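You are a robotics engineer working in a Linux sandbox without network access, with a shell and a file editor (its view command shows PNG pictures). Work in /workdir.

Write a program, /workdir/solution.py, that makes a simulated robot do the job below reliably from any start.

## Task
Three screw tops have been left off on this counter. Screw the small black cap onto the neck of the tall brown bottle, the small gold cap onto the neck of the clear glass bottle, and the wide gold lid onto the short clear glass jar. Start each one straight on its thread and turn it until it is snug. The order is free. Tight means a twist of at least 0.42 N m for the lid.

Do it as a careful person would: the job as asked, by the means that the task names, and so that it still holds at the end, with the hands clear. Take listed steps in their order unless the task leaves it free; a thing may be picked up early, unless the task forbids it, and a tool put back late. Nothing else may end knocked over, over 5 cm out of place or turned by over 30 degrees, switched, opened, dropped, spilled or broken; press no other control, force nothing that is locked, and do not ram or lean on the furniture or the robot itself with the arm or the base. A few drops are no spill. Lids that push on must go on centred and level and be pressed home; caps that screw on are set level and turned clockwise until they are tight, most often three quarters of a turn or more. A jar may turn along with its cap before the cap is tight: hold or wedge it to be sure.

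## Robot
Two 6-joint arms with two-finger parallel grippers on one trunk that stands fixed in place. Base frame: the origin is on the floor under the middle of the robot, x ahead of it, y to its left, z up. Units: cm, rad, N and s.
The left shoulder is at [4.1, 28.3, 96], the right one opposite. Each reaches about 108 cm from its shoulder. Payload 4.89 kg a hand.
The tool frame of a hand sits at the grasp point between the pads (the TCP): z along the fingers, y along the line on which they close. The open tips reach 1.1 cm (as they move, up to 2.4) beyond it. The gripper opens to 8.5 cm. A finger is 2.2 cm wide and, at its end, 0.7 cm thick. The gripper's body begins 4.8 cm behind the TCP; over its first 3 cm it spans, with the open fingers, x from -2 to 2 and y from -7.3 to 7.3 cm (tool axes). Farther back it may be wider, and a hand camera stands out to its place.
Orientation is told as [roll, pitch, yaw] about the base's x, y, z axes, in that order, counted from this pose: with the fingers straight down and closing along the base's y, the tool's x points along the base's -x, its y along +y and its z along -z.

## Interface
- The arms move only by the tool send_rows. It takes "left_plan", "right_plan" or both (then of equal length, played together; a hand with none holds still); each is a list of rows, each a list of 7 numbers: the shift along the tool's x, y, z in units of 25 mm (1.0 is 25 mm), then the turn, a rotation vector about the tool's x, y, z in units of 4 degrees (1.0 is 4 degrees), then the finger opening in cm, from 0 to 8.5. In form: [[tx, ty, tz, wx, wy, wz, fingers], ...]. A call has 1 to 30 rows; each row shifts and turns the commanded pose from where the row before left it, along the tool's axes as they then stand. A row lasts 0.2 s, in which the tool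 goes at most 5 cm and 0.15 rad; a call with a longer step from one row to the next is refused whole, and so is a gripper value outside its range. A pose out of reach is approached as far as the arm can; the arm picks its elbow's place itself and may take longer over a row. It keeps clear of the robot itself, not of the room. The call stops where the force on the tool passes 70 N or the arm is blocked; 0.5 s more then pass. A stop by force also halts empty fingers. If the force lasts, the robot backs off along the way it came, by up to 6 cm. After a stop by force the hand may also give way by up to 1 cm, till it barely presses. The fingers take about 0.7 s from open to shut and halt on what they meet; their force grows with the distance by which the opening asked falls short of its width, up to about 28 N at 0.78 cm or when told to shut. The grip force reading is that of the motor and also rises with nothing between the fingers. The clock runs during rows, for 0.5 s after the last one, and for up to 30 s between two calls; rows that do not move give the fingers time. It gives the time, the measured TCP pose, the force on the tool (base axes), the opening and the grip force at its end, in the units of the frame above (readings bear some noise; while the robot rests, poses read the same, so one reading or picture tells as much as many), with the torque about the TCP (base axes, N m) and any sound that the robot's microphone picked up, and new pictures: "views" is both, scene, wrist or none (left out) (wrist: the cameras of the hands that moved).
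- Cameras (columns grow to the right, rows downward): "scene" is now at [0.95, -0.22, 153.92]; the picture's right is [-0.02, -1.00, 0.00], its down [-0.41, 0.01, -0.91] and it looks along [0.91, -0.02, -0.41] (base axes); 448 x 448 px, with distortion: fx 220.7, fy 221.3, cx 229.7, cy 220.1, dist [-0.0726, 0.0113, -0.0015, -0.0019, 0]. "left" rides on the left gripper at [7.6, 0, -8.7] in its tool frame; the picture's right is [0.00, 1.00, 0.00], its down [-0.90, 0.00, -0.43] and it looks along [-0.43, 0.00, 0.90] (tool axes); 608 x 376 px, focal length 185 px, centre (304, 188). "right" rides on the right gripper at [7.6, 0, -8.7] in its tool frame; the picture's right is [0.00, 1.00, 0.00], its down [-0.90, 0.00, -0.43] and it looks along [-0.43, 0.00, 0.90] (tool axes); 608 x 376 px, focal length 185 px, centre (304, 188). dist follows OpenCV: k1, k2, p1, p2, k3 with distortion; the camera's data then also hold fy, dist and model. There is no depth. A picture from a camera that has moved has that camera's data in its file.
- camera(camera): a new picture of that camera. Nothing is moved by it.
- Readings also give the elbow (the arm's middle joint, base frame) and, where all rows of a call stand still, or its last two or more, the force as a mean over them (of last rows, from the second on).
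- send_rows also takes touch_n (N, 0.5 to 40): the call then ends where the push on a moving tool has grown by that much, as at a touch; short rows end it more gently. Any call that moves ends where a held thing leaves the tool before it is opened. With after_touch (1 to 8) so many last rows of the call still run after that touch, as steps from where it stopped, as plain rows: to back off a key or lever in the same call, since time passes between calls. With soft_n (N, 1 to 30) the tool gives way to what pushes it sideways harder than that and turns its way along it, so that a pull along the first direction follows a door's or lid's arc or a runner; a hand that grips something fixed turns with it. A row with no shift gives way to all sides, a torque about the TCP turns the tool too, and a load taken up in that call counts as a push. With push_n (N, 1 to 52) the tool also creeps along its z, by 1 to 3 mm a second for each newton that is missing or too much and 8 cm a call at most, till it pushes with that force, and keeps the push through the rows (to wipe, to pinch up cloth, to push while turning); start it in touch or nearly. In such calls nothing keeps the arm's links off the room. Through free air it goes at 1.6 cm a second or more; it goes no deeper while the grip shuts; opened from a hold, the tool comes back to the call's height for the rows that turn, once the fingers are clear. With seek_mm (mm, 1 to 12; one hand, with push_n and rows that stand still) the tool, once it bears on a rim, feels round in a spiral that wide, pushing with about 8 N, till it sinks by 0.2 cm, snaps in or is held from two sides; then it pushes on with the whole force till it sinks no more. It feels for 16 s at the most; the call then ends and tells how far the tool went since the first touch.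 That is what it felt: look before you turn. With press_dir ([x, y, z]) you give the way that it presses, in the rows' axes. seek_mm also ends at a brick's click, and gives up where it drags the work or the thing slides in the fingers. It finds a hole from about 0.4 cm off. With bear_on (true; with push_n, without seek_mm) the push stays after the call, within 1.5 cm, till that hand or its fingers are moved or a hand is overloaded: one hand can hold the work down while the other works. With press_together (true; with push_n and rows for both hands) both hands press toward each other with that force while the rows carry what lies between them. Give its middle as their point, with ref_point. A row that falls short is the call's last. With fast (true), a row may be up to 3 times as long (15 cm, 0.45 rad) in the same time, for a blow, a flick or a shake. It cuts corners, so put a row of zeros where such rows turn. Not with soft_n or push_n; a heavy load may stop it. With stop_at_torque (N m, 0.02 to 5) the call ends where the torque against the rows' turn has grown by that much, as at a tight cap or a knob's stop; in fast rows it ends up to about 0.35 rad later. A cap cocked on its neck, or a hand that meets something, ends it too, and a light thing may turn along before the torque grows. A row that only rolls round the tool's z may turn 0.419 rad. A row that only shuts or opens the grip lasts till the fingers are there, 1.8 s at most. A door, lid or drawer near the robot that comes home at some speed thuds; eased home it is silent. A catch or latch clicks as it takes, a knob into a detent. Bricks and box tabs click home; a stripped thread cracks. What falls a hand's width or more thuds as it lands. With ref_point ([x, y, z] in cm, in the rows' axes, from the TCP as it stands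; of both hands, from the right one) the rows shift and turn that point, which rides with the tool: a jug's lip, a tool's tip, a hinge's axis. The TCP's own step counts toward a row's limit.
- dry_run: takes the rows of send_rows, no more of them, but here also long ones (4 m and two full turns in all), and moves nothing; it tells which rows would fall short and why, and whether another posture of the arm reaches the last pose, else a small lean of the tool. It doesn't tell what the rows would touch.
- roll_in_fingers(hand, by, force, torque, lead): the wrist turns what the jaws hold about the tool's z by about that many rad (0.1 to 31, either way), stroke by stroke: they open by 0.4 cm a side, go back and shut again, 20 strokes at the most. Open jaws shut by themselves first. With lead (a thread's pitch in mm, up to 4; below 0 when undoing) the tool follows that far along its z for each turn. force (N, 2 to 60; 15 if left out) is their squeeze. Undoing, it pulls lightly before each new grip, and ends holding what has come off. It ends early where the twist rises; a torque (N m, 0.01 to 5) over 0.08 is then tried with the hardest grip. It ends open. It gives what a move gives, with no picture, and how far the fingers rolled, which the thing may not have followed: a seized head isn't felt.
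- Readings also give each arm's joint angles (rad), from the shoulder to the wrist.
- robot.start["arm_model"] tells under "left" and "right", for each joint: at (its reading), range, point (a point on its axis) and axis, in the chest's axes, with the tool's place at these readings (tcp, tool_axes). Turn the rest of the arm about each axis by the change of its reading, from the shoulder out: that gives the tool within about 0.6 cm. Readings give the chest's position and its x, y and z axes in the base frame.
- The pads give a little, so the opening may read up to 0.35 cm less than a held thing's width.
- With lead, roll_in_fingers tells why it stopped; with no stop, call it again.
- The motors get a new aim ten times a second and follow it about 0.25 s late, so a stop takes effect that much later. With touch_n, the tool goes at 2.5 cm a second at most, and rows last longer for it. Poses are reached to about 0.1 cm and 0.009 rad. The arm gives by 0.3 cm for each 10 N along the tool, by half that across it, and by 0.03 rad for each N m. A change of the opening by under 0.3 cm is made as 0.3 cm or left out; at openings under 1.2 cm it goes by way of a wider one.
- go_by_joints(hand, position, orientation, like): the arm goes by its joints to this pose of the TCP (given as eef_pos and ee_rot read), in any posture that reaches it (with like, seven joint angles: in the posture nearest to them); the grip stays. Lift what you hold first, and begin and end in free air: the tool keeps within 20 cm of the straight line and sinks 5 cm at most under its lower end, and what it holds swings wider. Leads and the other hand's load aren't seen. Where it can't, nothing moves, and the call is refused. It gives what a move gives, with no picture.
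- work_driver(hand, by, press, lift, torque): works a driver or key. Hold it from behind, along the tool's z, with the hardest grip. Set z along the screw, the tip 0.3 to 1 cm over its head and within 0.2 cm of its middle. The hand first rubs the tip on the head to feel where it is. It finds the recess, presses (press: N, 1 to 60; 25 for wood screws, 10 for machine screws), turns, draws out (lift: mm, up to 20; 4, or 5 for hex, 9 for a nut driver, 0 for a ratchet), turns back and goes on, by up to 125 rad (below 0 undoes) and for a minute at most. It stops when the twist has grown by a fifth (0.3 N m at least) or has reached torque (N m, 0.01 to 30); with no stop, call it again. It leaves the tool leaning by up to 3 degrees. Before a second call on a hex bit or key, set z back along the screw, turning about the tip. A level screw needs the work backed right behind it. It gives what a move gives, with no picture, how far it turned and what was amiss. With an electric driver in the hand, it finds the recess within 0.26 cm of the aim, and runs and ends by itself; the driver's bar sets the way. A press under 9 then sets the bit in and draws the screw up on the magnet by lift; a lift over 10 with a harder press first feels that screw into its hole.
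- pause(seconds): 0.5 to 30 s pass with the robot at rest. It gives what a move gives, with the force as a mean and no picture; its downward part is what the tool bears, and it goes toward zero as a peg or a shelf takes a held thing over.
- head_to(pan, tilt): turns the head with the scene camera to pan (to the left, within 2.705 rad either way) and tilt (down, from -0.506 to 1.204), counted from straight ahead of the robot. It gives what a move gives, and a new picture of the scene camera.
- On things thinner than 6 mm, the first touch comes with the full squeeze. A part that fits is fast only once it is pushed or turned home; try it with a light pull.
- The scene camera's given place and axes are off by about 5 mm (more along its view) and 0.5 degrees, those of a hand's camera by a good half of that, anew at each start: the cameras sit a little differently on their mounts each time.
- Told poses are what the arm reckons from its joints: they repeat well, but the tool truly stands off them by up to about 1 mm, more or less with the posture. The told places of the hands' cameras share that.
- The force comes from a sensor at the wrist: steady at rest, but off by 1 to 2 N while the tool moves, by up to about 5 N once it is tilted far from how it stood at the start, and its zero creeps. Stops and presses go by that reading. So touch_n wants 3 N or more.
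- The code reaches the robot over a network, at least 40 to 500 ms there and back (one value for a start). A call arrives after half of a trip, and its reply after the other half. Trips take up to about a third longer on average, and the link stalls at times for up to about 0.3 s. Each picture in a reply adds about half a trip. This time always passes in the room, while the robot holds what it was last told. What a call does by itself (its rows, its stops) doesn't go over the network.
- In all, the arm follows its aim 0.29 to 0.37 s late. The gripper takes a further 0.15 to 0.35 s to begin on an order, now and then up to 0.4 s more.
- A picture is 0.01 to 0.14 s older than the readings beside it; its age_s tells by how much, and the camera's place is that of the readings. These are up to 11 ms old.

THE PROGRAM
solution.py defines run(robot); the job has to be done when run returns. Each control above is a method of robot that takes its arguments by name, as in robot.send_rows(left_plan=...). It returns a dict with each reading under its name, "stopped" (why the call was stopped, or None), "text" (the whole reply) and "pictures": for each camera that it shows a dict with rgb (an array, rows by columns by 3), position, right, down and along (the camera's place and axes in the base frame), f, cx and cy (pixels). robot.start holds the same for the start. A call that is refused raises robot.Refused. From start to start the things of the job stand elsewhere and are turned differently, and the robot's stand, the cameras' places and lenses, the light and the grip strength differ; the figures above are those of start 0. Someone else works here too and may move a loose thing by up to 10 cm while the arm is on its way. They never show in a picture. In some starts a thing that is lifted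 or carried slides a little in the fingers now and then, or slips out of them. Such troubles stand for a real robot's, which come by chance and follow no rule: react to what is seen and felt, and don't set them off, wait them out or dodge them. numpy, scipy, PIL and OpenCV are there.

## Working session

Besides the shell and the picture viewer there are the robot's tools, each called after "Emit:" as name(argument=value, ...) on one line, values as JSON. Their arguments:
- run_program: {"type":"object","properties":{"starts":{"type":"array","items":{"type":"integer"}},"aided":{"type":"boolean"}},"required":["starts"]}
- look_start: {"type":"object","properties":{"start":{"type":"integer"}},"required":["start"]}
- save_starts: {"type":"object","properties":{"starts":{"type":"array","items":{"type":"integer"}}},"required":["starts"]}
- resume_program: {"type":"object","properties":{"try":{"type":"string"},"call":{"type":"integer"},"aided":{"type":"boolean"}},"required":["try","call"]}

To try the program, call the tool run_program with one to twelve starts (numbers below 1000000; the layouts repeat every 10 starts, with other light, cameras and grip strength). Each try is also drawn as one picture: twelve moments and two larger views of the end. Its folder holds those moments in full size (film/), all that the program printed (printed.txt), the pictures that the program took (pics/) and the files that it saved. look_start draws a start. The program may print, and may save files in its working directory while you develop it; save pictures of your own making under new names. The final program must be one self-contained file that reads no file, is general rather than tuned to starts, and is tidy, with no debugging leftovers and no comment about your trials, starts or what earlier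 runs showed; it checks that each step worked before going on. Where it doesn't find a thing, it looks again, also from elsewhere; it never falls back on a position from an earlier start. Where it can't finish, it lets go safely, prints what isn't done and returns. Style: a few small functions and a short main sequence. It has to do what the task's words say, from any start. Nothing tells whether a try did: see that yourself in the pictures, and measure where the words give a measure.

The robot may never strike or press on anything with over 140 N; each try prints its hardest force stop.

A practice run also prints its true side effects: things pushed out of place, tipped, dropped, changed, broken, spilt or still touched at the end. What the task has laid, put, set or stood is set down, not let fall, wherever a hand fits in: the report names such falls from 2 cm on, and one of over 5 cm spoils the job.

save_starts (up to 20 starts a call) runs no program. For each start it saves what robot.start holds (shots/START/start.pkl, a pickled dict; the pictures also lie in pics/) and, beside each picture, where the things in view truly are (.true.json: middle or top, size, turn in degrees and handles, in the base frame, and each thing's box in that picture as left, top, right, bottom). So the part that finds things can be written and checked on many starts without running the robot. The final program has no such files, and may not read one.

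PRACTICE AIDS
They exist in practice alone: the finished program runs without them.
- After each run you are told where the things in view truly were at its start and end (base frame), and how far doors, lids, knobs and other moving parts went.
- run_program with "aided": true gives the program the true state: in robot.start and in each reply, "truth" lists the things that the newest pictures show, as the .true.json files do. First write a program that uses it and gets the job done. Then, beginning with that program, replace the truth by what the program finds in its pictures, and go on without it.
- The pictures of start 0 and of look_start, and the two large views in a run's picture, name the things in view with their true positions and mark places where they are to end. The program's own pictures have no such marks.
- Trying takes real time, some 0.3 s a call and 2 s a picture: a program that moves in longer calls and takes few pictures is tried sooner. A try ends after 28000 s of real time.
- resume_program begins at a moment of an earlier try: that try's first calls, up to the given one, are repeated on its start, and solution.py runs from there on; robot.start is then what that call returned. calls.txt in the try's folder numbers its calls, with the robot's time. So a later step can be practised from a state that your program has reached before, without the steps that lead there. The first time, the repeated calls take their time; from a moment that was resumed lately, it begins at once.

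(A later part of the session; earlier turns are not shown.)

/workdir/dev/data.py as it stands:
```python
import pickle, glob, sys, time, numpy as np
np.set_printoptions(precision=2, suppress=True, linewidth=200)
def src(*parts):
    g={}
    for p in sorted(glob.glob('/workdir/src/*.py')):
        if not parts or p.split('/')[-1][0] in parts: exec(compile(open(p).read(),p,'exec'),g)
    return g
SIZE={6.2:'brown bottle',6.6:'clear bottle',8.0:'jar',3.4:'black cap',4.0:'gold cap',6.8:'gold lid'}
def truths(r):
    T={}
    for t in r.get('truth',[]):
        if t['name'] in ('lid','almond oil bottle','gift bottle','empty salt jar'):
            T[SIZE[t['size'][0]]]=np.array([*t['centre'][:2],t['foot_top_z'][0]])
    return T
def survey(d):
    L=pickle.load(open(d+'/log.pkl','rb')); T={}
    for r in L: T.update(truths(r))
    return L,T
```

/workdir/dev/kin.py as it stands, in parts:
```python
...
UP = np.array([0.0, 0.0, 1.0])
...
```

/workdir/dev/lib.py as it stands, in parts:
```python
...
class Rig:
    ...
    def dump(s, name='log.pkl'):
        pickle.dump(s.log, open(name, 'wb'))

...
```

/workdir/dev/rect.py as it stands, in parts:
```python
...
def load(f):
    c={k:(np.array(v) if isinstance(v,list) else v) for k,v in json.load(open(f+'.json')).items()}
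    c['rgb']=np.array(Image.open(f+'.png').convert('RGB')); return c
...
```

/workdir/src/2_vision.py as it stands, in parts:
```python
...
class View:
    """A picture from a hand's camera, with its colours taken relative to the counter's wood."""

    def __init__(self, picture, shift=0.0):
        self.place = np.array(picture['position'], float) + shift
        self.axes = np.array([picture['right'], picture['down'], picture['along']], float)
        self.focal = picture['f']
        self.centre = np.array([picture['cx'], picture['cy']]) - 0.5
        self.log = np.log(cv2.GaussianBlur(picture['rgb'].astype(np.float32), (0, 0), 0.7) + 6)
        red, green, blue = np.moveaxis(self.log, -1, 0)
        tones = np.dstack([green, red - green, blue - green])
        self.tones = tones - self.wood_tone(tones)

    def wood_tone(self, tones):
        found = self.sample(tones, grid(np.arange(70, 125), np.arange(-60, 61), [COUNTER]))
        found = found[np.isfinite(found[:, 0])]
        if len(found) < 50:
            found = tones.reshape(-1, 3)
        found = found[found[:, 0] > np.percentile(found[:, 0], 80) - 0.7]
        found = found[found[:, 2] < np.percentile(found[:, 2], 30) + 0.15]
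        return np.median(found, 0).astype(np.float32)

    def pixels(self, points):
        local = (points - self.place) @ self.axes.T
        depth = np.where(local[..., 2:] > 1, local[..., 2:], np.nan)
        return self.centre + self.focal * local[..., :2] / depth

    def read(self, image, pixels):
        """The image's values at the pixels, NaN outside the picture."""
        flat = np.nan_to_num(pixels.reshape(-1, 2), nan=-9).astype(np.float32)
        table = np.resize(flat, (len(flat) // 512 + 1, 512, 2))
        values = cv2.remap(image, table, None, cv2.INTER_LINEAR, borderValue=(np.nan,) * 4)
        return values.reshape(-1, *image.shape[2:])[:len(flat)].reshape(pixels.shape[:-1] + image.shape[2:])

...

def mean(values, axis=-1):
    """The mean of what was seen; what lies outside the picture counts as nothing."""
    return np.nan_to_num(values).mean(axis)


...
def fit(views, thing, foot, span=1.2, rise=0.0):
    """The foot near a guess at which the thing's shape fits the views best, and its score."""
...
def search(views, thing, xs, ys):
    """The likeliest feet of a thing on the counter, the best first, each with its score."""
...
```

```bash
cd /workdir/dev; cat > calib.py <<'EOF'
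from data import *
globals().update(src('1','2'))
DOWN=np.diag([-1.,1,-1])
def pose(r,h): return np.array(r[h+'_eef_pos']), Rotation.from_euler('xyz',r[h+'_ee_rot']).as_matrix()@DOWN
class Adj:
    def __init__(s,r):
        s.h=list(r['pictures'])[0]; s.v=View(r['pictures'][s.h]); s.p,s.R=pose(r,s.h); s.p0=s.v.place.copy(); s.a0=s.v.axes.copy()
    def set(s,x):
        s.v.place=s.p0+s.R@x[:3]
        s.v.axes=s.a0@(s.R@Rotation.from_rotvec(np.radians(x[3:6])).as_matrix()@s.R.T).T
        return s.v
if __name__=='__main__':
    out={}
    for d in sorted(glob.glob('../runs/009*')):
        L,T=survey(d)
        for h in ('left','right'):
            A=[Adj(r) for r in L if h in r['pictures']]
            obs=[]
            for a in A:
                for th in [CLEAR,JAR,*TOP_OF.values()]:
                    f,s=fit([a.v],th,T[th.name],1.5)
                    z=(th.ring[1] if th.ring else th.height*.5)*UP
                    uv=a.v.pixels(f+z)
                    if s>(0.2 if th.ring else 0.38) and 25<uv[0]<583: obs.append((a,T[th.name]+z,uv))
            def res(x): return np.concatenate([a.set(x).pixels(P)-uv for a,P,uv in obs]+[x[:3]*.5,x[3:]*.5])
            r=optimize.least_squares(res,np.zeros(6),loss='soft_l1',f_scale=.4)
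            r3=optimize.least_squares(lambda x:res(np.r_[x,0,0,0]),np.zeros(3),loss='soft_l1',f_scale=.4)
            print(d[-2:],h,len(obs),r.x,'%.2f'%np.median(abs(r.fun)),r3.x,'%.2f'%np.median(abs(r3.fun)))
            out[d,h]=r.x
    pickle.dump(out,open('calib.pkl','wb'))
EOF
python3 calib.py
```

```text
20 left 12 [ 0.03 -0.01  0.14 -0.03 -0.36  0.2 ] 0.16 [-0.16 -0.01  0.08] 0.21
20 right 14 [-0.55 -0.   -0.17 -0.08  0.11  0.33] 0.11 [-0.61  0.01 -0.17] 0.24
21 left 13 [ 0.07  0.38 -0.11  0.28  0.03 -0.35] 0.14 [-0.04  0.23 -0.25] 0.22
21 right 14 [-0.26  0.22  0.02 -0.2  -0.16  0.2 ] 0.15 [-0.43  0.34 -0.1 ] 0.23
22 left 12 [-0.16 -0.06  0.19  0.37 -0.17 -0.02] 0.11 [-0.26 -0.32  0.01] 0.16
22 right 14 [-0.44  0.1   0.27 -0.02  0.01  0.09] 0.14 [-0.47  0.11  0.27] 0.15
23 left 12 [ 0.16 -0.31 -0.19 -0.17 -0.15 -0.13] 0.11 [ 0.03 -0.18 -0.11] 0.19
23 right 14 [ 0.21 -0.1  -0.22 -0.06  0.17 -0.22] 0.17 [ 0.43 -0.06 -0.29] 0.24
24 left 12 [ 0.17  0.07 -0.52  0.3   0.5  -0.29] 0.11 [ 0.38 -0.09 -0.7 ] 0.20
24 right 14 [-0.14  0.12 -0.63 -0.21  0.06  0.26] 0.14 [-0.17  0.24 -0.72] 0.25
25 left 11 [-0.23  0.24  0.16  0.26 -0.21  0.43] 0.17 [-0.18  0.06 -0.12] 0.33
25 right 14 [-0.45  0.07  0.71 -0.1   0.09  0.23] 0.23 [-0.42  0.11  0.68] 0.34
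26 left 11 [ 0.19  0.35 -0.16 -0.01  0.15 -0.26] 0.13 [ 0.17  0.4  -0.1 ] 0.19
26 right 15 [-0.02 -0.16  0.39 -0.23  0.31 -0.14] 0.13 [0.23 0.03 0.29] 0.21
27 left 13 [-0.07 -0.27  0.03  0.19  0.22 -0.38] 0.18 [-0.07 -0.36 -0.04] 0.28
27 right 14 [-0.3  -0.24 -0.06 -0.09  0.51  0.2 ] 0.20 [-0.05 -0.2  -0.08] 0.18
28 left 13 [ 0.31 -0.21  0.31  0.27 -0.15  0.53] 0.22 [ 0.44 -0.48  0.16] 0.36
28 right 14 [ 0.46 -0.18  0.08  0.26  0.43 -0.2 ] 0.19 [ 0.82 -0.31  0.3 ] 0.28
29 left 13 [-0.38  0.23  0.08  0.35  0.17 -0.03] 0.13 [-0.26  0.   -0.12] 0.13
29 right 14 [-0.19 -0.07  0.07 -0.19  0.21  0.39] 0.20 [-0.2   0.    0.03] 0.26
```

```bash
cd /workdir/dev; cat > t.py <<'EOF'
from calib import *
C=pickle.load(open('calib.pkl','rb'))
def edges(m):
    E=[]
    for s in (1,-1):
        E+= [((m[0],s*m[1],-2.2),(m[0],s*m[1],0.7),(0,-s,0)),
             ((-0.8,s*m[1],m[2]),(0.8,s*m[1],m[2]),(0,-s,0)),
             ((m[3],s*0.85,m[4]),(m[3],s*1.3,m[4]),(0,0,1))]
    P=np.array([np.linspace(a,b,8) for a,b,_ in E]); return P,np.array([e[2] for e in E],float)
m0=np.array([-1.1,4.26,1.1,1.5,-4.8])
cams=[]
for (d,h),x in C.items():
    L,T=survey(d); A=[Adj(r) for r in L if h in r['pictures']]
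    g=np.max([np.exp(a.v.log).mean(-1) for a in A],0).astype(np.float32)
    a=A[0]; v=a.set(x); P,N=edges(m0)
    uv=v.pixels(a.p+P@a.R.T); uo=v.pixels(a.p+(P+.1*N[:,None])@a.R.T)-uv
    t=uv[:,-1]-uv[:,0]; n=t[:,::-1]*[1,-1]; n/=np.linalg.norm(n,axis=1)[:,None]; n*=np.sign((n*uo[:,0]).sum(1))[:,None]
    k=np.arange(-14,14,.1)
    prof=v.read(g,uv[:,:,None]+k[:,None]*n[:,None,None]).mean(1)
    dd=ndimage.gaussian_filter1d(prof,8,axis=1,order=1); off=k[dd.argmax(1)]
    print(d[-2:],h,off)
    cams.append((a,x,uv.mean(1)+off[:,None]*n,n))
def r1(m,c,x):
    a,_,q,n=c; return ((a.set(x).pixels(a.p+edges(m)[0]@a.R.T).mean(1)-q)*n).sum(1)
# model and per-camera corrections together
def res(z):
    m=z[:5]; dx=z[5:].reshape(-1,3)
    return np.concatenate([r1(m,c,c[1]+np.r_[e,0,0,0]) for c,e in zip(cams,dx)]+[dx.ravel()*2,(m-m0)*[1,1,1,.1,1]])
r=optimize.least_squares(res,np.r_[m0,np.zeros(3*len(cams))],loss='soft_l1',f_scale=.3)
print(r.x[:5]); print(r.x[5:].reshape(-1,3).std(0), np.abs(r.fun[:6*len(cams)]).mean()); m=r.x[:5]
for c in cams:
    t=optimize.least_squares(lambda t:r1(m,c,np.r_[t,0,0,0]),np.zeros(3)); print(t.x,c[1],t.fun)
EOF
python3 t.py
```

```text
20 left [-1.4  1.1 -2.8 -2.4 -0.2 -2.7]
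20 right [-0.1  0.2 -9.8  0.1  0.4 -9.7]
21 left [ -0.6  -0.8 -11.6   1.2   0.1 -12.1]
21 right [ -1.   -0.7 -11.1  -0.5  -0.3 -11. ]
22 left [-1.9 -0.8 -7.1  0.7  1.2 -7.6]
22 right [  1.3   1.1 -11.3  -0.5  -0.6 -11.3]
23 left [-2.6 -1.2 -7.8 -1.5 -0.6 -8. ]
23 right [-0.9 -0.4 -8.4 -0.1  0.4 -8.5]
24 left [-0.9 -0.2 -8.2  0.5  0.8 -8.1]
24 right [ -0.   -1.  -13.2   1.3   0.2 -13.1]
25 left [-2.9 -1.7 -8.9 -0.9  0.1 -9. ]
25 right [  1.1   1.6 -10.2  -2.5  -2.  -10.5]
26 left [-1.9 -0.1 -2.3  1.7  3.1 -2.7]
26 right [-1.8 -0.9 -8.7 -0.1  0.4 -9. ]
27 left [-2.2 -1.6 -8.5  2.1  2.  -8.8]
27 right [  1.4   0.4 -13.   -0.9  -1.6 -13. ]
28 left [-3.  -0.5 -0.8  0.9  2.7 -1.3]
28 right [ 0.6  1.1 -6.8  0.2  0.6 -6.7]
29 left [-0.5  0.6 -7.7 -0.7 -0.  -7.9]
29 right [  1.3   0.3 -12.9   0.8  -0.1 -12.7]
[-1.05  4.26  1.11  1.01 -4.79]
[0.11 0.06 0.09] 0.09574245157115051
[-0.22  0.    0.03] [ 0.03 -0.01  0.14 -0.03 -0.36  0.2 ] [ 0.17 -0.17 -0.04 -0.17  0.18  0.04]
[-0.48 -0.05 -0.18] [-0.55 -0.   -0.17 -0.08  0.11  0.33] [ 0.22 -0.27 -0.09 -0.13  0.09  0.13]
[ 0.16  0.35 -0.05] [ 0.07  0.38 -0.11  0.28  0.03 -0.35] [-0.1   0.12  0.01  0.07 -0.07 -0.02]
[-0.32  0.21  0.1 ] [-0.26  0.22  0.02 -0.2  -0.16  0.2 ] [ 0.26 -0.32 -0.11 -0.15  0.1   0.16]
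[-0.21 -0.19  0.14] [-0.16 -0.06  0.19  0.37 -0.17 -0.02] [-0.11  0.13 -0.04  0.07 -0.05  0.02]
[-0.33  0.15  0.27] [-0.44  0.1   0.27 -0.02  0.01  0.09] [ 0.12 -0.21 -0.02  0.04 -0.12  0.09]
[-0.09 -0.28 -0.07] [ 0.16 -0.31 -0.19 -0.17 -0.15 -0.13] [ 0.06 -0.02 -0.16 -0.15  0.2   0.13]
[ 0.21 -0.08 -0.19] [ 0.21 -0.1  -0.22 -0.06  0.17 -0.22] [-0.08  0.09 -0.01  0.06 -0.05  0.  ]
[ 0.26  0.02 -0.5 ] [ 0.17  0.07 -0.52  0.3   0.5  -0.29] [-0.18  0.2   0.28  0.13 -0.12 -0.29]
[ 0.01  0.07 -0.55] [-0.14  0.12 -0.63 -0.21  0.06  0.26] [ 0.19 -0.18 -0.14 -0.2   0.22  0.12]
[-0.44  0.07  0.25] [-0.23  0.24  0.16  0.26 -0.21  0.43] [ 0.08 -0.07 -0.07 -0.11  0.13  0.05]
[-0.47  0.16  0.75] [-0.45  0.07  0.71 -0.1   0.09  0.23] [ 0.22 -0.23 -0.3  -0.19  0.19  0.31]
[ 0.24  0.29 -0.38] [ 0.19  0.35 -0.16 -0.01  0.15 -0.26] [ 0.03 -0.01 -0.13 -0.08  0.1   0.11]
[-0.06 -0.15  0.45] [-0.02 -0.16  0.39 -0.23  0.31 -0.14] [ 0.06  0.01 -0.27 -0.2   0.28  0.22]
[-0.   -0.37  0.02] [-0.07 -0.27  0.03  0.19  0.22 -0.38] [-0.18  0.24  0.06  0.08 -0.03 -0.11]
[-0.17 -0.18  0.07] [-0.3  -0.24 -0.06 -0.09  0.51  0.2 ] [-0.04  0.16 -0.17 -0.21  0.34  0.06]
[ 0.19 -0.46  0.13] [ 0.31 -0.21  0.31  0.27 -0.15  0.53] [ 0.12 -0.09 -0.28 -0.21  0.26  0.25]
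[ 0.62 -0.18  0.02] [ 0.46 -0.18  0.08  0.26  0.43 -0.2 ] [-0.2   0.24  0.25  0.17 -0.16 -0.27]
[-0.39  0.19  0.06] [-0.38  0.23  0.08  0.35  0.17 -0.03] [-0.07  0.09  0.1   0.04 -0.03 -0.11]
[ 0.02 -0.09  0.1 ] [-0.19 -0.07  0.07 -0.19  0.21  0.39] [ 0.26 -0.29 -0.14 -0.23  0.23  0.15]
```

```bash
cd /workdir/src; python3 - <<'EOF'
s=open('2_vision.py').read()
s=s.replace('''    def __init__(self, picture, shift=0.0):
        self.place = np.array(picture['position'], float) + shift
        self.axes = np.array([picture['right'], picture['down'], picture['along']], float)
''','''    def __init__(self, picture, mount=np.zeros(6)):
        self.told = np.array(picture['position']), np.array([picture['right'], picture['down'], picture['along']])
        self.remount(mount)
''')
s=s.replace('''    def wood_tone(self, tones):''','''    def remount(self, mount):
        """Corrects the camera's told pose by a shift and a turn along its own axes."""
        place, axes = self.told
        self.place = place + mount[:3] @ axes
        self.axes = Rotation.from_rotvec(mount[3:], degrees=True).as_matrix() @ axes

    def wood_tone(self, tones):''')
s=s.replace('''def mean(values, axis=-1):''','''def calibrate(views, tcp, axes):
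    """The error of a camera's mount, from the edges of its own open fingers and palm.

    The pose given is that of the last view; the other views only supply a bright background.
    """
    edges = np.array([[(x0, y0 * side, z0), (x1, y1 * side, z1)] for side in (1, -1) for x0, y0, z0, x1, y1, z1 in (
        (-1.06, 4.26, -2.2, -1.06, 4.26, 0.7), (-0.8, 4.26, 1.11, 0.8, 4.26, 1.11), (1.0, 0.85, -4.79, 1.0, 1.3, -4.79))])
    lines = tcp + np.linspace(edges[:, 0], edges[:, 1], 8, axis=1) @ axes.T
    bright = np.exp(np.max([view.log.mean(-1) for view in views], 0))
    view, mount = views[-1], np.zeros(6)

    def project(trial):
        view.remount(trial)
        return view.pixels(lines)

    for reach, weights in ((16, [1, 1, 0, 1, 1, 0]), (16, 1), (6, 1), (4, 1)):
        pixels = project(mount)
        middle, across = pixels.mean(1), (pixels[:, -1] - pixels[:, 0])[:, ::-1] * [1, -1]
        across *= np.sign(np.sum(across * (view.pixels(tcp) - middle), 1))[:, None] / np.hypot(*across.T)[:, None]
        steps = np.arange(-reach, reach, 0.1)
        profiles = view.read(bright, pixels[:, :, None] + steps[:, None] * across[:, None, None]).mean(1)
        seen = middle + across * steps[ndimage.gaussian_filter1d(profiles, 8, order=1).argmax(1), None]
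        result = optimize.least_squares(
            lambda m: np.r_[np.sum((project(m).mean(1) - seen) * across, 1) * weights / 0.12, m / 0.3], mount)
        mount = result.x
    return mount, np.abs(result.fun[:6]).max() < 4


def mean(values, axis=-1):''')
open('2_vision.py','w').write(s)
EOF
cd ../dev; cat >> data.py <<'EOF'
from scipy.spatial.transform import Rotation
def pose(r,h): return np.array(r[h+'_eef_pos']), Rotation.from_euler('xyz',r[h+'_ee_rot']).as_matrix()@np.diag([-1.,1,-1])
def calviews(G,L):
    V=[]; M={}
    for h in ('left','right'):
        rs=[r for r in L if h in r['pictures']]
        vs=[G['View'](r['pictures'][h]) for r in rs]
        M[h],ok=G['calibrate'](vs,*pose(rs[-1],h))
        if not ok: print('CAL BAD',h,M[h])
        for v in vs: v.remount(M[h])
        V+=vs
    return V,M
EOF
cat > t.py <<'EOF'
from data import *
G=src('1','2'); globals().update(G)
rows={}
for d in sorted(glob.glob('../runs/009*')):
    L,T=survey(d); V,M=calviews(G,L)
    for th in [*TOP_OF,*TOP_OF.values()]:
        f=search(V,th,np.arange(66,114,.8),np.arange(-60,56,.8))
        oth=[x for x in f if np.linalg.norm(x[0]-T[th.name])>3][0]
        g,_=fit(V,th,T[th.name],.8,.8)
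        rows.setdefault(th.name,[]).append(' '.join(map(str,(d[-2:],(f[0][0]-T[th.name])[:2],'%.2f %.2f'%f[0][1:],'| next %.2f %.2f'%oth[1:],g-T[th.name]))))
for k,v in rows.items(): print(k); print('\n'.join(v))
EOF
python3 t.py
```

```text
brown bottle
20 [0.1  0.15] 0.46 0.89 | next -0.12 0.18 [0.01 0.09 0.1 ]
21 [-0.09  0.11] 0.33 0.84 | next -0.16 0.16 [-0.01  0.08 -0.07]
22 [0.19 0.38] 0.11 0.41 | next -0.17 0.15 [ 0.21  0.39 -0.04]
23 [0.08 0.19] -0.07 0.58 | next -0.15 0.08 [0.05 0.19 0.04]
24 [0.06 0.01] 0.47 0.64 | next -0.05 0.09 [0.06 0.   0.  ]
25 [0.48 0.48] -0.03 0.58 | next -0.17 0.01 [0.44 0.42 0.04]
26 [ 0.24 -0.34] 0.10 0.52 | next -0.15 -0.01 [ 0.02 -0.2   0.16]
27 [-0.03 -0.09] 0.41 0.84 | next -0.11 0.12 [-0.2  -0.03  0.1 ]
28 [0.32 0.18] 0.44 0.92 | next -0.18 0.15 [0.27 0.21 0.1 ]
29 [0.26 0.04] 0.15 0.69 | next -0.15 0.05 [ 0.32  0.09 -0.02]
clear bottle
20 [ 0.03 -0.01] 0.67 0.75 | next -0.10 -0.07 [0.01 0.02 0.09]
21 [-0.03  0.06] 0.47 0.80 | next 0.01 0.28 [ 0.04  0.03 -0.13]
22 [0.03 0.11] 0.67 0.77 | next 0.02 0.27 [ 0.03  0.1  -0.01]
23 [ 0.04 -0.08] 0.52 0.84 | next -0.20 0.16 [ 0.02 -0.07  0.08]
24 [-0.01 -0.08] 0.48 0.77 | next -0.09 0.11 [-0.04 -0.05  0.05]
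25 [0.13 0.12] 0.41 0.58 | next 0.01 0.26 [ 0.16  0.09 -0.07]
26 [ 0.12 -0.07] 0.16 0.57 | next -0.12 0.39 [-0.05 -0.07  0.22]
27 [-0.08 -0.04] 0.37 0.82 | next -0.11 0.20 [-0.1   0.    0.14]
28 [0.23 0.21] 0.51 0.86 | next -0.07 -0.03 [0.21 0.21 0.05]
29 [0.08 0.07] 0.42 0.93 | next 0.02 0.26 [0.03 0.05 0.04]
jar
20 [0.01 0.09] 0.73 0.57 | next -0.10 0.26 [-0.01  0.03  0.05]
21 [-0.01  0.01] 0.60 0.62 | next -0.01 0.11 [ 0.05  0.1  -0.17]
22 [0.01 0.13] 0.58 0.59 | next -0.09 0.07 [-0.04  0.06  0.08]
23 [ 0.15 -0.01] 0.59 0.61 | next -0.13 0.04 [ 0.15  0.02 -0.03]
24 [-0.01 -0.01] 0.67 0.57 | next -0.13 0.15 [-0.01 -0.01  0.01]
25 [0.04 0.28] 0.39 0.80 | next -0.05 0.09 [-0.03  0.18  0.2 ]
26 [ 0.24 -0.07] 0.42 0.76 | next -0.13 0.18 [ 0.15 -0.13  0.15]
27 [-0.01 -0.01] 0.54 0.62 | next -0.15 0.13 [-0.09 -0.03  0.13]
28 [0.14 0.19] 0.63 0.60 | next -0.12 0.05 [0.09 0.1  0.11]
29 [0.09 0.12] 0.68 0.67 | next -0.07 0.10 [ 0.1   0.15 -0.04]
black cap
20 [-0.05  0.03] 0.90 0.98 | next 0.38 0.26 [-0.03  0.04 -0.03]
21 [-0.09  0.01] 0.78 0.88 | next 0.38 0.21 [ 0.01  0.1  -0.28]
22 [-0.04  0.1 ] 0.84 0.96 | next 0.36 0.23 [-0.03  0.11 -0.04]
23 [ 0.11 -0.03] 0.75 0.88 | next 0.37 0.24 [ 0.17  0.03 -0.13]
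24 [-0.01 -0.02] 0.76 0.79 | next 0.37 0.29 [ 0.01  0.01 -0.13]
25 [0.09 0.21] 0.78 0.96 | next 0.37 0.28 [0.07 0.2  0.04]
26 [ 0.1  -0.09] 0.84 0.92 | next 0.43 0.22 [ 0.08 -0.09  0.04]
27 [-0.08  0.01] 0.82 0.99 | next 0.36 0.34 [-0.08  0.    0.01]
28 [0.11 0.19] 0.89 0.97 | next 0.39 0.30 [0.1  0.17 0.07]
29 [0.04 0.08] 0.80 0.91 | next 0.38 0.24 [ 0.1   0.13 -0.19]
gold cap
20 [0.02 0.01] 0.49 0.61 | next 0.35 0.45 [0.01 0.02 0.03]
21 [-0.07  0.07] 0.38 0.67 | next 0.30 0.47 [ 0.08 -0.04 -0.37]
22 [-0.   0.1] 0.42 0.59 | next 0.32 0.46 [ 0.04  0.06 -0.14]
23 [-0.02  0.01] 0.43 0.62 | next 0.32 0.48 [ 0.02 -0.02 -0.11]
24 [-0.03 -0.01] 0.43 0.72 | next 0.29 0.47 [-0.01 -0.06 -0.09]
25 [0.23 0.18] 0.39 0.76 | next 0.33 0.45 [ 0.3   0.13 -0.1 ]
26 [ 0.01 -0.03] 0.32 0.48 | next 0.33 0.45 [-0.05 -0.01  0.07]
27 [-0.19  0.05] 0.37 0.70 | next 0.28 0.45 [-0.18  0.06  0.02]
28 [0.14 0.16] 0.49 0.76 | next 0.33 0.47 [ 0.15  0.11 -0.07]
29 [0.05 0.04] 0.43 0.75 | next 0.30 0.45 [ 0.25 -0.06 -0.27]
gold lid
20 [-0.01  0.03] 0.74 1.00 | next 0.18 0.22 [-0.01  0.04 -0.03]
21 [-0.1   0.03] 0.60 0.99 | next 0.15 0.24 [ 0.03  0.08 -0.32]
22 [-0.01  0.13] 0.67 1.00 | next 0.17 0.21 [ 0.02  0.14 -0.1 ]
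23 [ 0.06 -0.01] 0.61 0.99 | next 0.16 0.21 [ 0.11  0.02 -0.12]
24 [-0.03 -0.01] 0.66 1.00 | next 0.16 0.24 [-0.01 -0.02 -0.13]
25 [0.11 0.17] 0.63 1.00 | next 0.16 0.25 [ 0.13  0.18 -0.07]
26 [ 0.04 -0.11] 0.66 0.99 | next 0.14 0.15 [ 0.02 -0.09  0.07]
27 [-0.12  0.01] 0.62 1.00 | next 0.14 0.29 [-0.11  0.01 -0.03]
28 [0.18 0.19] 0.74 0.99 | next 0.18 0.26 [0.18 0.19 0.01]
29 [0.07 0.08] 0.63 1.00 | next 0.17 0.26 [ 0.13  0.09 -0.22]
```

```bash
cd /workdir && ls -la . dev src
```

```text
.:
total 44
drwxr-xr-x  8 agent agent 4096 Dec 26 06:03 .
drwxr-xr-x 22 root  root  4096 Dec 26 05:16 ..
drwxr-xr-x  2 agent agent 4096 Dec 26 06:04 dev
drwxr-xr-x  2 agent agent 4096 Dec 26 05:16 pics
drwxr-xr-x 19 agent agent 4096 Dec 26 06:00 runs
drwxr-xr-x 22 agent agent 4096 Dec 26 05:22 shots
-rw-r--r--  1 agent agent 5113 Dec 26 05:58 solution.py
drwxr-xr-x  2 agent agent 4096 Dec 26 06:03 src
drwxr-xr-x  3 agent agent 4096 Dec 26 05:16 start0

dev:
total 740
drwxr-xr-x 2 agent agent   4096 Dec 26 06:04 .
drwxr-xr-x 8 agent agent   4096 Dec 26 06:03 ..
-rw-r--r-- 1 agent agent   2495 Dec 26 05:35 base.py
-rw-r--r-- 1 agent agent   2013 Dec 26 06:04 calib.pkl
-rw-r--r-- 1 agent agent   1533 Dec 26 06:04 calib.py
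-rw-r--r-- 1 agent agent   1239 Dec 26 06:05 data.py
-rw-r--r-- 1 agent agent    858 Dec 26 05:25 e1.py
-rw-r--r-- 1 agent agent    968 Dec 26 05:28 e2.py
-rw-r--r-- 1 agent agent    742 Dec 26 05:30 e3.py
-rw-r--r-- 1 agent agent   1649 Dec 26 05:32 e4.py
-rw-r--r-- 1 agent agent    759 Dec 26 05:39 e5.py
-rw-r--r-- 1 agent agent   3140 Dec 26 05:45 e6.py
-rw-r--r-- 1 agent agent    526 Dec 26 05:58 e7.py
-rw-r--r-- 1 agent agent   2092 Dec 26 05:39 kin.py
-rw-r--r-- 1 agent agent   4587 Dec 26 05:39 lib.py
-rw-r--r-- 1 agent agent 676328 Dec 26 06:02 m.png
-rw-r--r-- 1 agent agent    793 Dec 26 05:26 mont.py
-rw-r--r-- 1 agent agent   1329 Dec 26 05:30 rect.py
-rw-r--r-- 1 agent agent    570 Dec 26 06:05 t.py

src:
total 24
drwxr-xr-x 2 agent agent 4096 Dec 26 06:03 .
drwxr-xr-x 8 agent agent 4096 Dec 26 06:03 ..
-rw-r--r-- 1 agent agent 1962 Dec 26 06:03 1_model.py
-rw-r--r-- 1 agent agent 8432 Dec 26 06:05 2_vision.py
```

```bash
cd /workdir && cat src/1_model.py src/2_vision.py
```

```text
"""Screws three loose tops onto their bottles and jar.

One hand takes a vessel from the side and stands it where the other hand reaches it from above.
That hand sets the top on and turns it tight; then the vessel goes back to its place.
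Lengths are in cm and angles in degrees, in the robot's base frame unless told otherwise.
"""
from dataclasses import dataclass

import cv2
import numpy as np
from scipy import ndimage, optimize
from scipy.spatial.transform import Rotation

COUNTER = 88.0
UP = np.array([0.0, 0.0, 1.0])


@dataclass(frozen=True)
class Thing:
    """A round thing: its (radius, height) outline, and the ring round a vessel's neck."""
    name: str
    colour: str
    profile: tuple
    ring: tuple = None

    @property
    def radius(self):
        return self.profile[0][0]

    @property
    def height(self):
        return self.profile[-1][1]


BROWN = Thing('brown bottle', 'brown', ((3.03, 0), (3.03, 12.3), (1.37, 16.6), (1.37, 18.8)), (1.55, 17.05))
CLEAR = Thing('clear bottle', 'milky', ((3.3, 0), (3.3, 8.1), (1.65, 10.6), (1.65, 12.8)), (1.85, 11.05))
JAR = Thing('jar', 'greenish', ((4.0, 0), (4.0, 4.9), (3.1, 6.5), (3.1, 8.3)), (3.28, 6.65))
BLACK_CAP = Thing('black cap', 'black', ((1.7, 0), (1.7, 1.6)))
GOLD_CAP = Thing('gold cap', 'gold', ((2.0, 0), (2.0, 1.6)))
LID = Thing('gold lid', 'gold', ((3.4, 0), (3.4, 1.5)))
TOP_OF = {BROWN: BLACK_CAP, CLEAR: GOLD_CAP, JAR: LID}


def ramp(value, zero, one):
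    return np.clip((value - zero) / (one - zero), 0, 1)


def level(heading):
    """The level unit vector(s) at a heading."""
    a = np.radians(heading)
    return np.stack([np.cos(a), np.sin(a), np.zeros_like(a)], -1)


def circle(radius, height, count=36):
    return radius * level(np.arange(count) * 360 / count) + height * UP


def grid(*axes):
    """All combinations of the values on the axes, one to a row."""
    return np.stack(np.meshgrid(*axes, indexing='ij'), -1).reshape(-1, len(axes)).astype(float)


# ---------------------------------------------------------------- seeing

# How well a pixel fits a colour, from its log brightness, redness and blueness against the bare wood.
COLOURS = {
    'brown': lambda light, red, blue: ramp(red, 0.12, 0.25),
    'milky': lambda light, red, blue: ramp(blue, 0.02, 0.08) * ramp(blue, 0.36, 0.26),
    'greenish': lambda light, red, blue: ramp(red, -0.015, -0.05) * ramp(blue, 0.08, 0.02),
    'black': lambda light, red, blue: ramp(light, -0.6, -1.0) * ramp(blue, 0.03, 0.15),
    'gold': lambda light, red, blue: ramp(blue, -0.1, -0.25) * ramp(red, 0.26, 0.18) * ramp(red, -0.15, -0.08),
}


class View:
    """A picture from a hand's camera, with its colours taken relative to the counter's wood."""

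    def __init__(self, picture, mount=np.zeros(6)):
        self.told = np.array(picture['position']), np.array([picture['right'], picture['down'], picture['along']])
        self.remount(mount)
        self.focal = picture['f']
        self.centre = np.array([picture['cx'], picture['cy']]) - 0.5
        self.log = np.log(cv2.GaussianBlur(picture['rgb'].astype(np.float32), (0, 0), 0.7) + 6)
        red, green, blue = np.moveaxis(self.log, -1, 0)
        tones = np.dstack([green, red - green, blue - green])
        self.tones = tones - self.wood_tone(tones)

    def remount(self, mount):
        """Corrects the camera's told pose by a shift and a turn along its own axes."""
        place, axes = self.told
        self.place = place + mount[:3] @ axes
        self.axes = Rotation.from_rotvec(mount[3:], degrees=True).as_matrix() @ axes

    def wood_tone(self, tones):
        found = self.sample(tones, grid(np.arange(70, 125), np.arange(-60, 61), [COUNTER]))
        found = found[np.isfinite(found[:, 0])]
        if len(found) < 50:
            found = tones.reshape(-1, 3)
        found = found[found[:, 0] > np.percentile(found[:, 0], 80) - 0.7]
        found = found[found[:, 2] < np.percentile(found[:, 2], 30) + 0.15]
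        return np.median(found, 0).astype(np.float32)

    def pixels(self, points):
        local = (points - self.place) @ self.axes.T
        depth = np.where(local[..., 2:] > 1, local[..., 2:], np.nan)
        return self.centre + self.focal * local[..., :2] / depth

    def read(self, image, pixels):
        """The image's values at the pixels, NaN outside the picture."""
        flat = np.nan_to_num(pixels.reshape(-1, 2), nan=-9).astype(np.float32)
        table = np.resize(flat, (len(flat) // 512 + 1, 512, 2))
        values = cv2.remap(image, table, None, cv2.INTER_LINEAR, borderValue=(np.nan,) * 4)
        return values.reshape(-1, *image.shape[2:])[:len(flat)].reshape(pixels.shape[:-1] + image.shape[2:])

    def sample(self, image, points):
        return self.read(image, self.pixels(points))

    def colour(self, name):
        return COLOURS[name](*np.moveaxis(self.tones, -1, 0)).astype(np.float32)


def calibrate(views, tcp, axes):
    """The error of a camera's mount, from the edges of its own open fingers and palm.

    The pose given is that of the last view; the other views only supply a bright background.
    """
    edges = np.array([[(x0, y0 * side, z0), (x1, y1 * side, z1)] for side in (1, -1) for x0, y0, z0, x1, y1, z1 in (
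        (-1.06, 4.26, -2.2, -1.06, 4.26, 0.7), (-0.8, 4.26, 1.11, 0.8, 4.26, 1.11), (1.0, 0.85, -4.79, 1.0, 1.3, -4.79))])
    lines = tcp + np.linspace(edges[:, 0], edges[:, 1], 8, axis=1) @ axes.T
    bright = np.exp(np.max([view.log.mean(-1) for view in views], 0))
    view, mount = views[-1], np.zeros(6)

    def project(trial):
        view.remount(trial)
        return view.pixels(lines)

    for reach, weights in ((16, [1, 1, 0, 1, 1, 0]), (16, 1), (6, 1), (4, 1)):
        pixels = project(mount)
        middle, across = pixels.mean(1), (pixels[:, -1] - pixels[:, 0])[:, ::-1] * [1, -1]
        across *= np.sign(np.sum(across * (view.pixels(tcp) - middle), 1))[:, None] / np.hypot(*across.T)[:, None]
        steps = np.arange(-reach, reach, 0.1)
        profiles = view.read(bright, pixels[:, :, None] + steps[:, None] * across[:, None, None]).mean(1)
        seen = middle + across * steps[ndimage.gaussian_filter1d(profiles, 8, order=1).argmax(1), None]
        result = optimize.least_squares(
            lambda m: np.r_[np.sum((project(m).mean(1) - seen) * across, 1) * weights / 0.12, m / 0.3], mount)
        mount = result.x
    return mount, np.abs(result.fun[:6]).max() < 4


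def mean(values, axis=-1):
    """The mean of what was seen; what lies outside the picture counts as nothing."""
    return np.nan_to_num(values).mean(axis)


def normals(outline):
    """Outward unit normals of a closed convex outline of pixels."""
    along = np.roll(outline, -1, 0) - np.roll(outline, 1, 0)
    across = along[:, ::-1] * [1, -1] / (np.linalg.norm(along, axis=1, keepdims=True) + 1e-9)
    return across * np.sign(np.nansum(across * (outline - np.nanmean(outline, 0))))


def across_edge(view, points, feet, reach):
    """Log colours inside, on and outside an outline, for each foot; the outline is given from the foot."""
    middle = feet.mean(0)
    out = normals(view.pixels(middle + points)) * reach
    on = view.pixels(feet[:, None] + points)
    return view.read(view.log, on - out), view.read(view.log, on), view.read(view.log, on + out)


def ring_score(view, vessel, feet):
    """How clearly the vessel's neck ring shows as a thin dark line, for each foot."""
    ring = circle(*vessel.ring)
    reach = 1.8 + 0.17 * view.focal / np.linalg.norm(feet.mean(0) + ring.mean(0) - view.place)
    inner, on, outer = across_edge(view, ring, feet, reach)
    tone = np.array([1.0, 0.0, 0.0] if vessel.colour == 'brown' else [-0.5, 0.0, 1.0])
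    rise_in, rise_out = (inner - on) @ tone, (outer - on) @ tone
    line = np.minimum(rise_in, rise_out)
    return mean(np.tanh(line / 0.15))


def outline_score(view, top, feet):
    """How clearly the top's outline shows as a step in colour, for each foot."""
    rim = circle(top.radius - 0.03, 0)
    near = rim @ (view.place - feet.mean(0)) / top.radius ** 2
    rim[:, 2] = np.where(near > 1, 0.05, top.height - 0.05)
    inner, _, outer = across_edge(view, rim, feet, 1.2)
    return mean(np.tanh(np.linalg.norm(outer - inner, axis=-1) / 1.2))


def shape_score(view, thing, feet):
    return (ring_score if thing.ring else outline_score)(view, thing, feet)


def colour_score(view, thing, feet):
    """How much more of the thing's colour lies within its outline than beside it, for each foot."""
    image = view.colour(thing.colour)
    if thing.ring:
        heights = np.linspace(0.1, 0.9, 6) * thing.height
        radii = np.interp(heights, *np.transpose(thing.profile)[::-1])[:, None]
        side = np.cross(feet - view.place, UP)
        side = side[:, None] / np.linalg.norm(side, axis=1)[:, None, None]
        axis = feet[:, None] + heights[:, None] * UP
        inside = np.hstack([axis + side * radii * k for k in (-0.65, 0, 0.65)])
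        beside = np.hstack([axis + side * (radii + 1) * k for k in (-1, 1)])
    else:
        inside = feet[:, None] + circle(0.7 * thing.radius, 0.8 * thing.height, 10)
        beside = feet[:, None] + circle(thing.radius + 1.2, 0.5 * thing.height, 12)
    return mean(view.sample(image, inside)) - mean(view.sample(image, beside))


def fit(views, thing, foot, span=1.2, rise=0.0):
    """The foot near a guess at which the thing's shape fits the views best, and its score."""
    for part in (1, 0.3, 0.08):
        steps = np.linspace(-1, 1, 13) * part
        feet = foot + grid(steps * span, steps * span, steps * rise if rise else [0])
        scores = np.mean([shape_score(view, thing, feet) for view in views], 0)
        foot = feet[scores.argmax()]
    return foot, scores.max()


def search(views, thing, xs, ys):
    """The likeliest feet of a thing on the counter, the best first, each with its score."""
    feet = grid(xs, ys, [COUNTER])
    scores = np.mean([colour_score(view, thing, feet) for view in views], 0).reshape(len(xs), len(ys))
    peaks = np.flatnonzero(scores == ndimage.maximum_filter(scores, 5))
    found = []
    for peak in peaks[np.argsort(-scores.flat[peaks])[:6]]:
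        foot, shape = fit(views, thing, feet[peak], 1.8)
        colour = np.mean([colour_score(view, thing, foot[None]) for view in views])
        found.append((foot, shape, colour))
    return sorted(found, key=lambda f: -max(f[1], 0) * max(f[2], 0))
```

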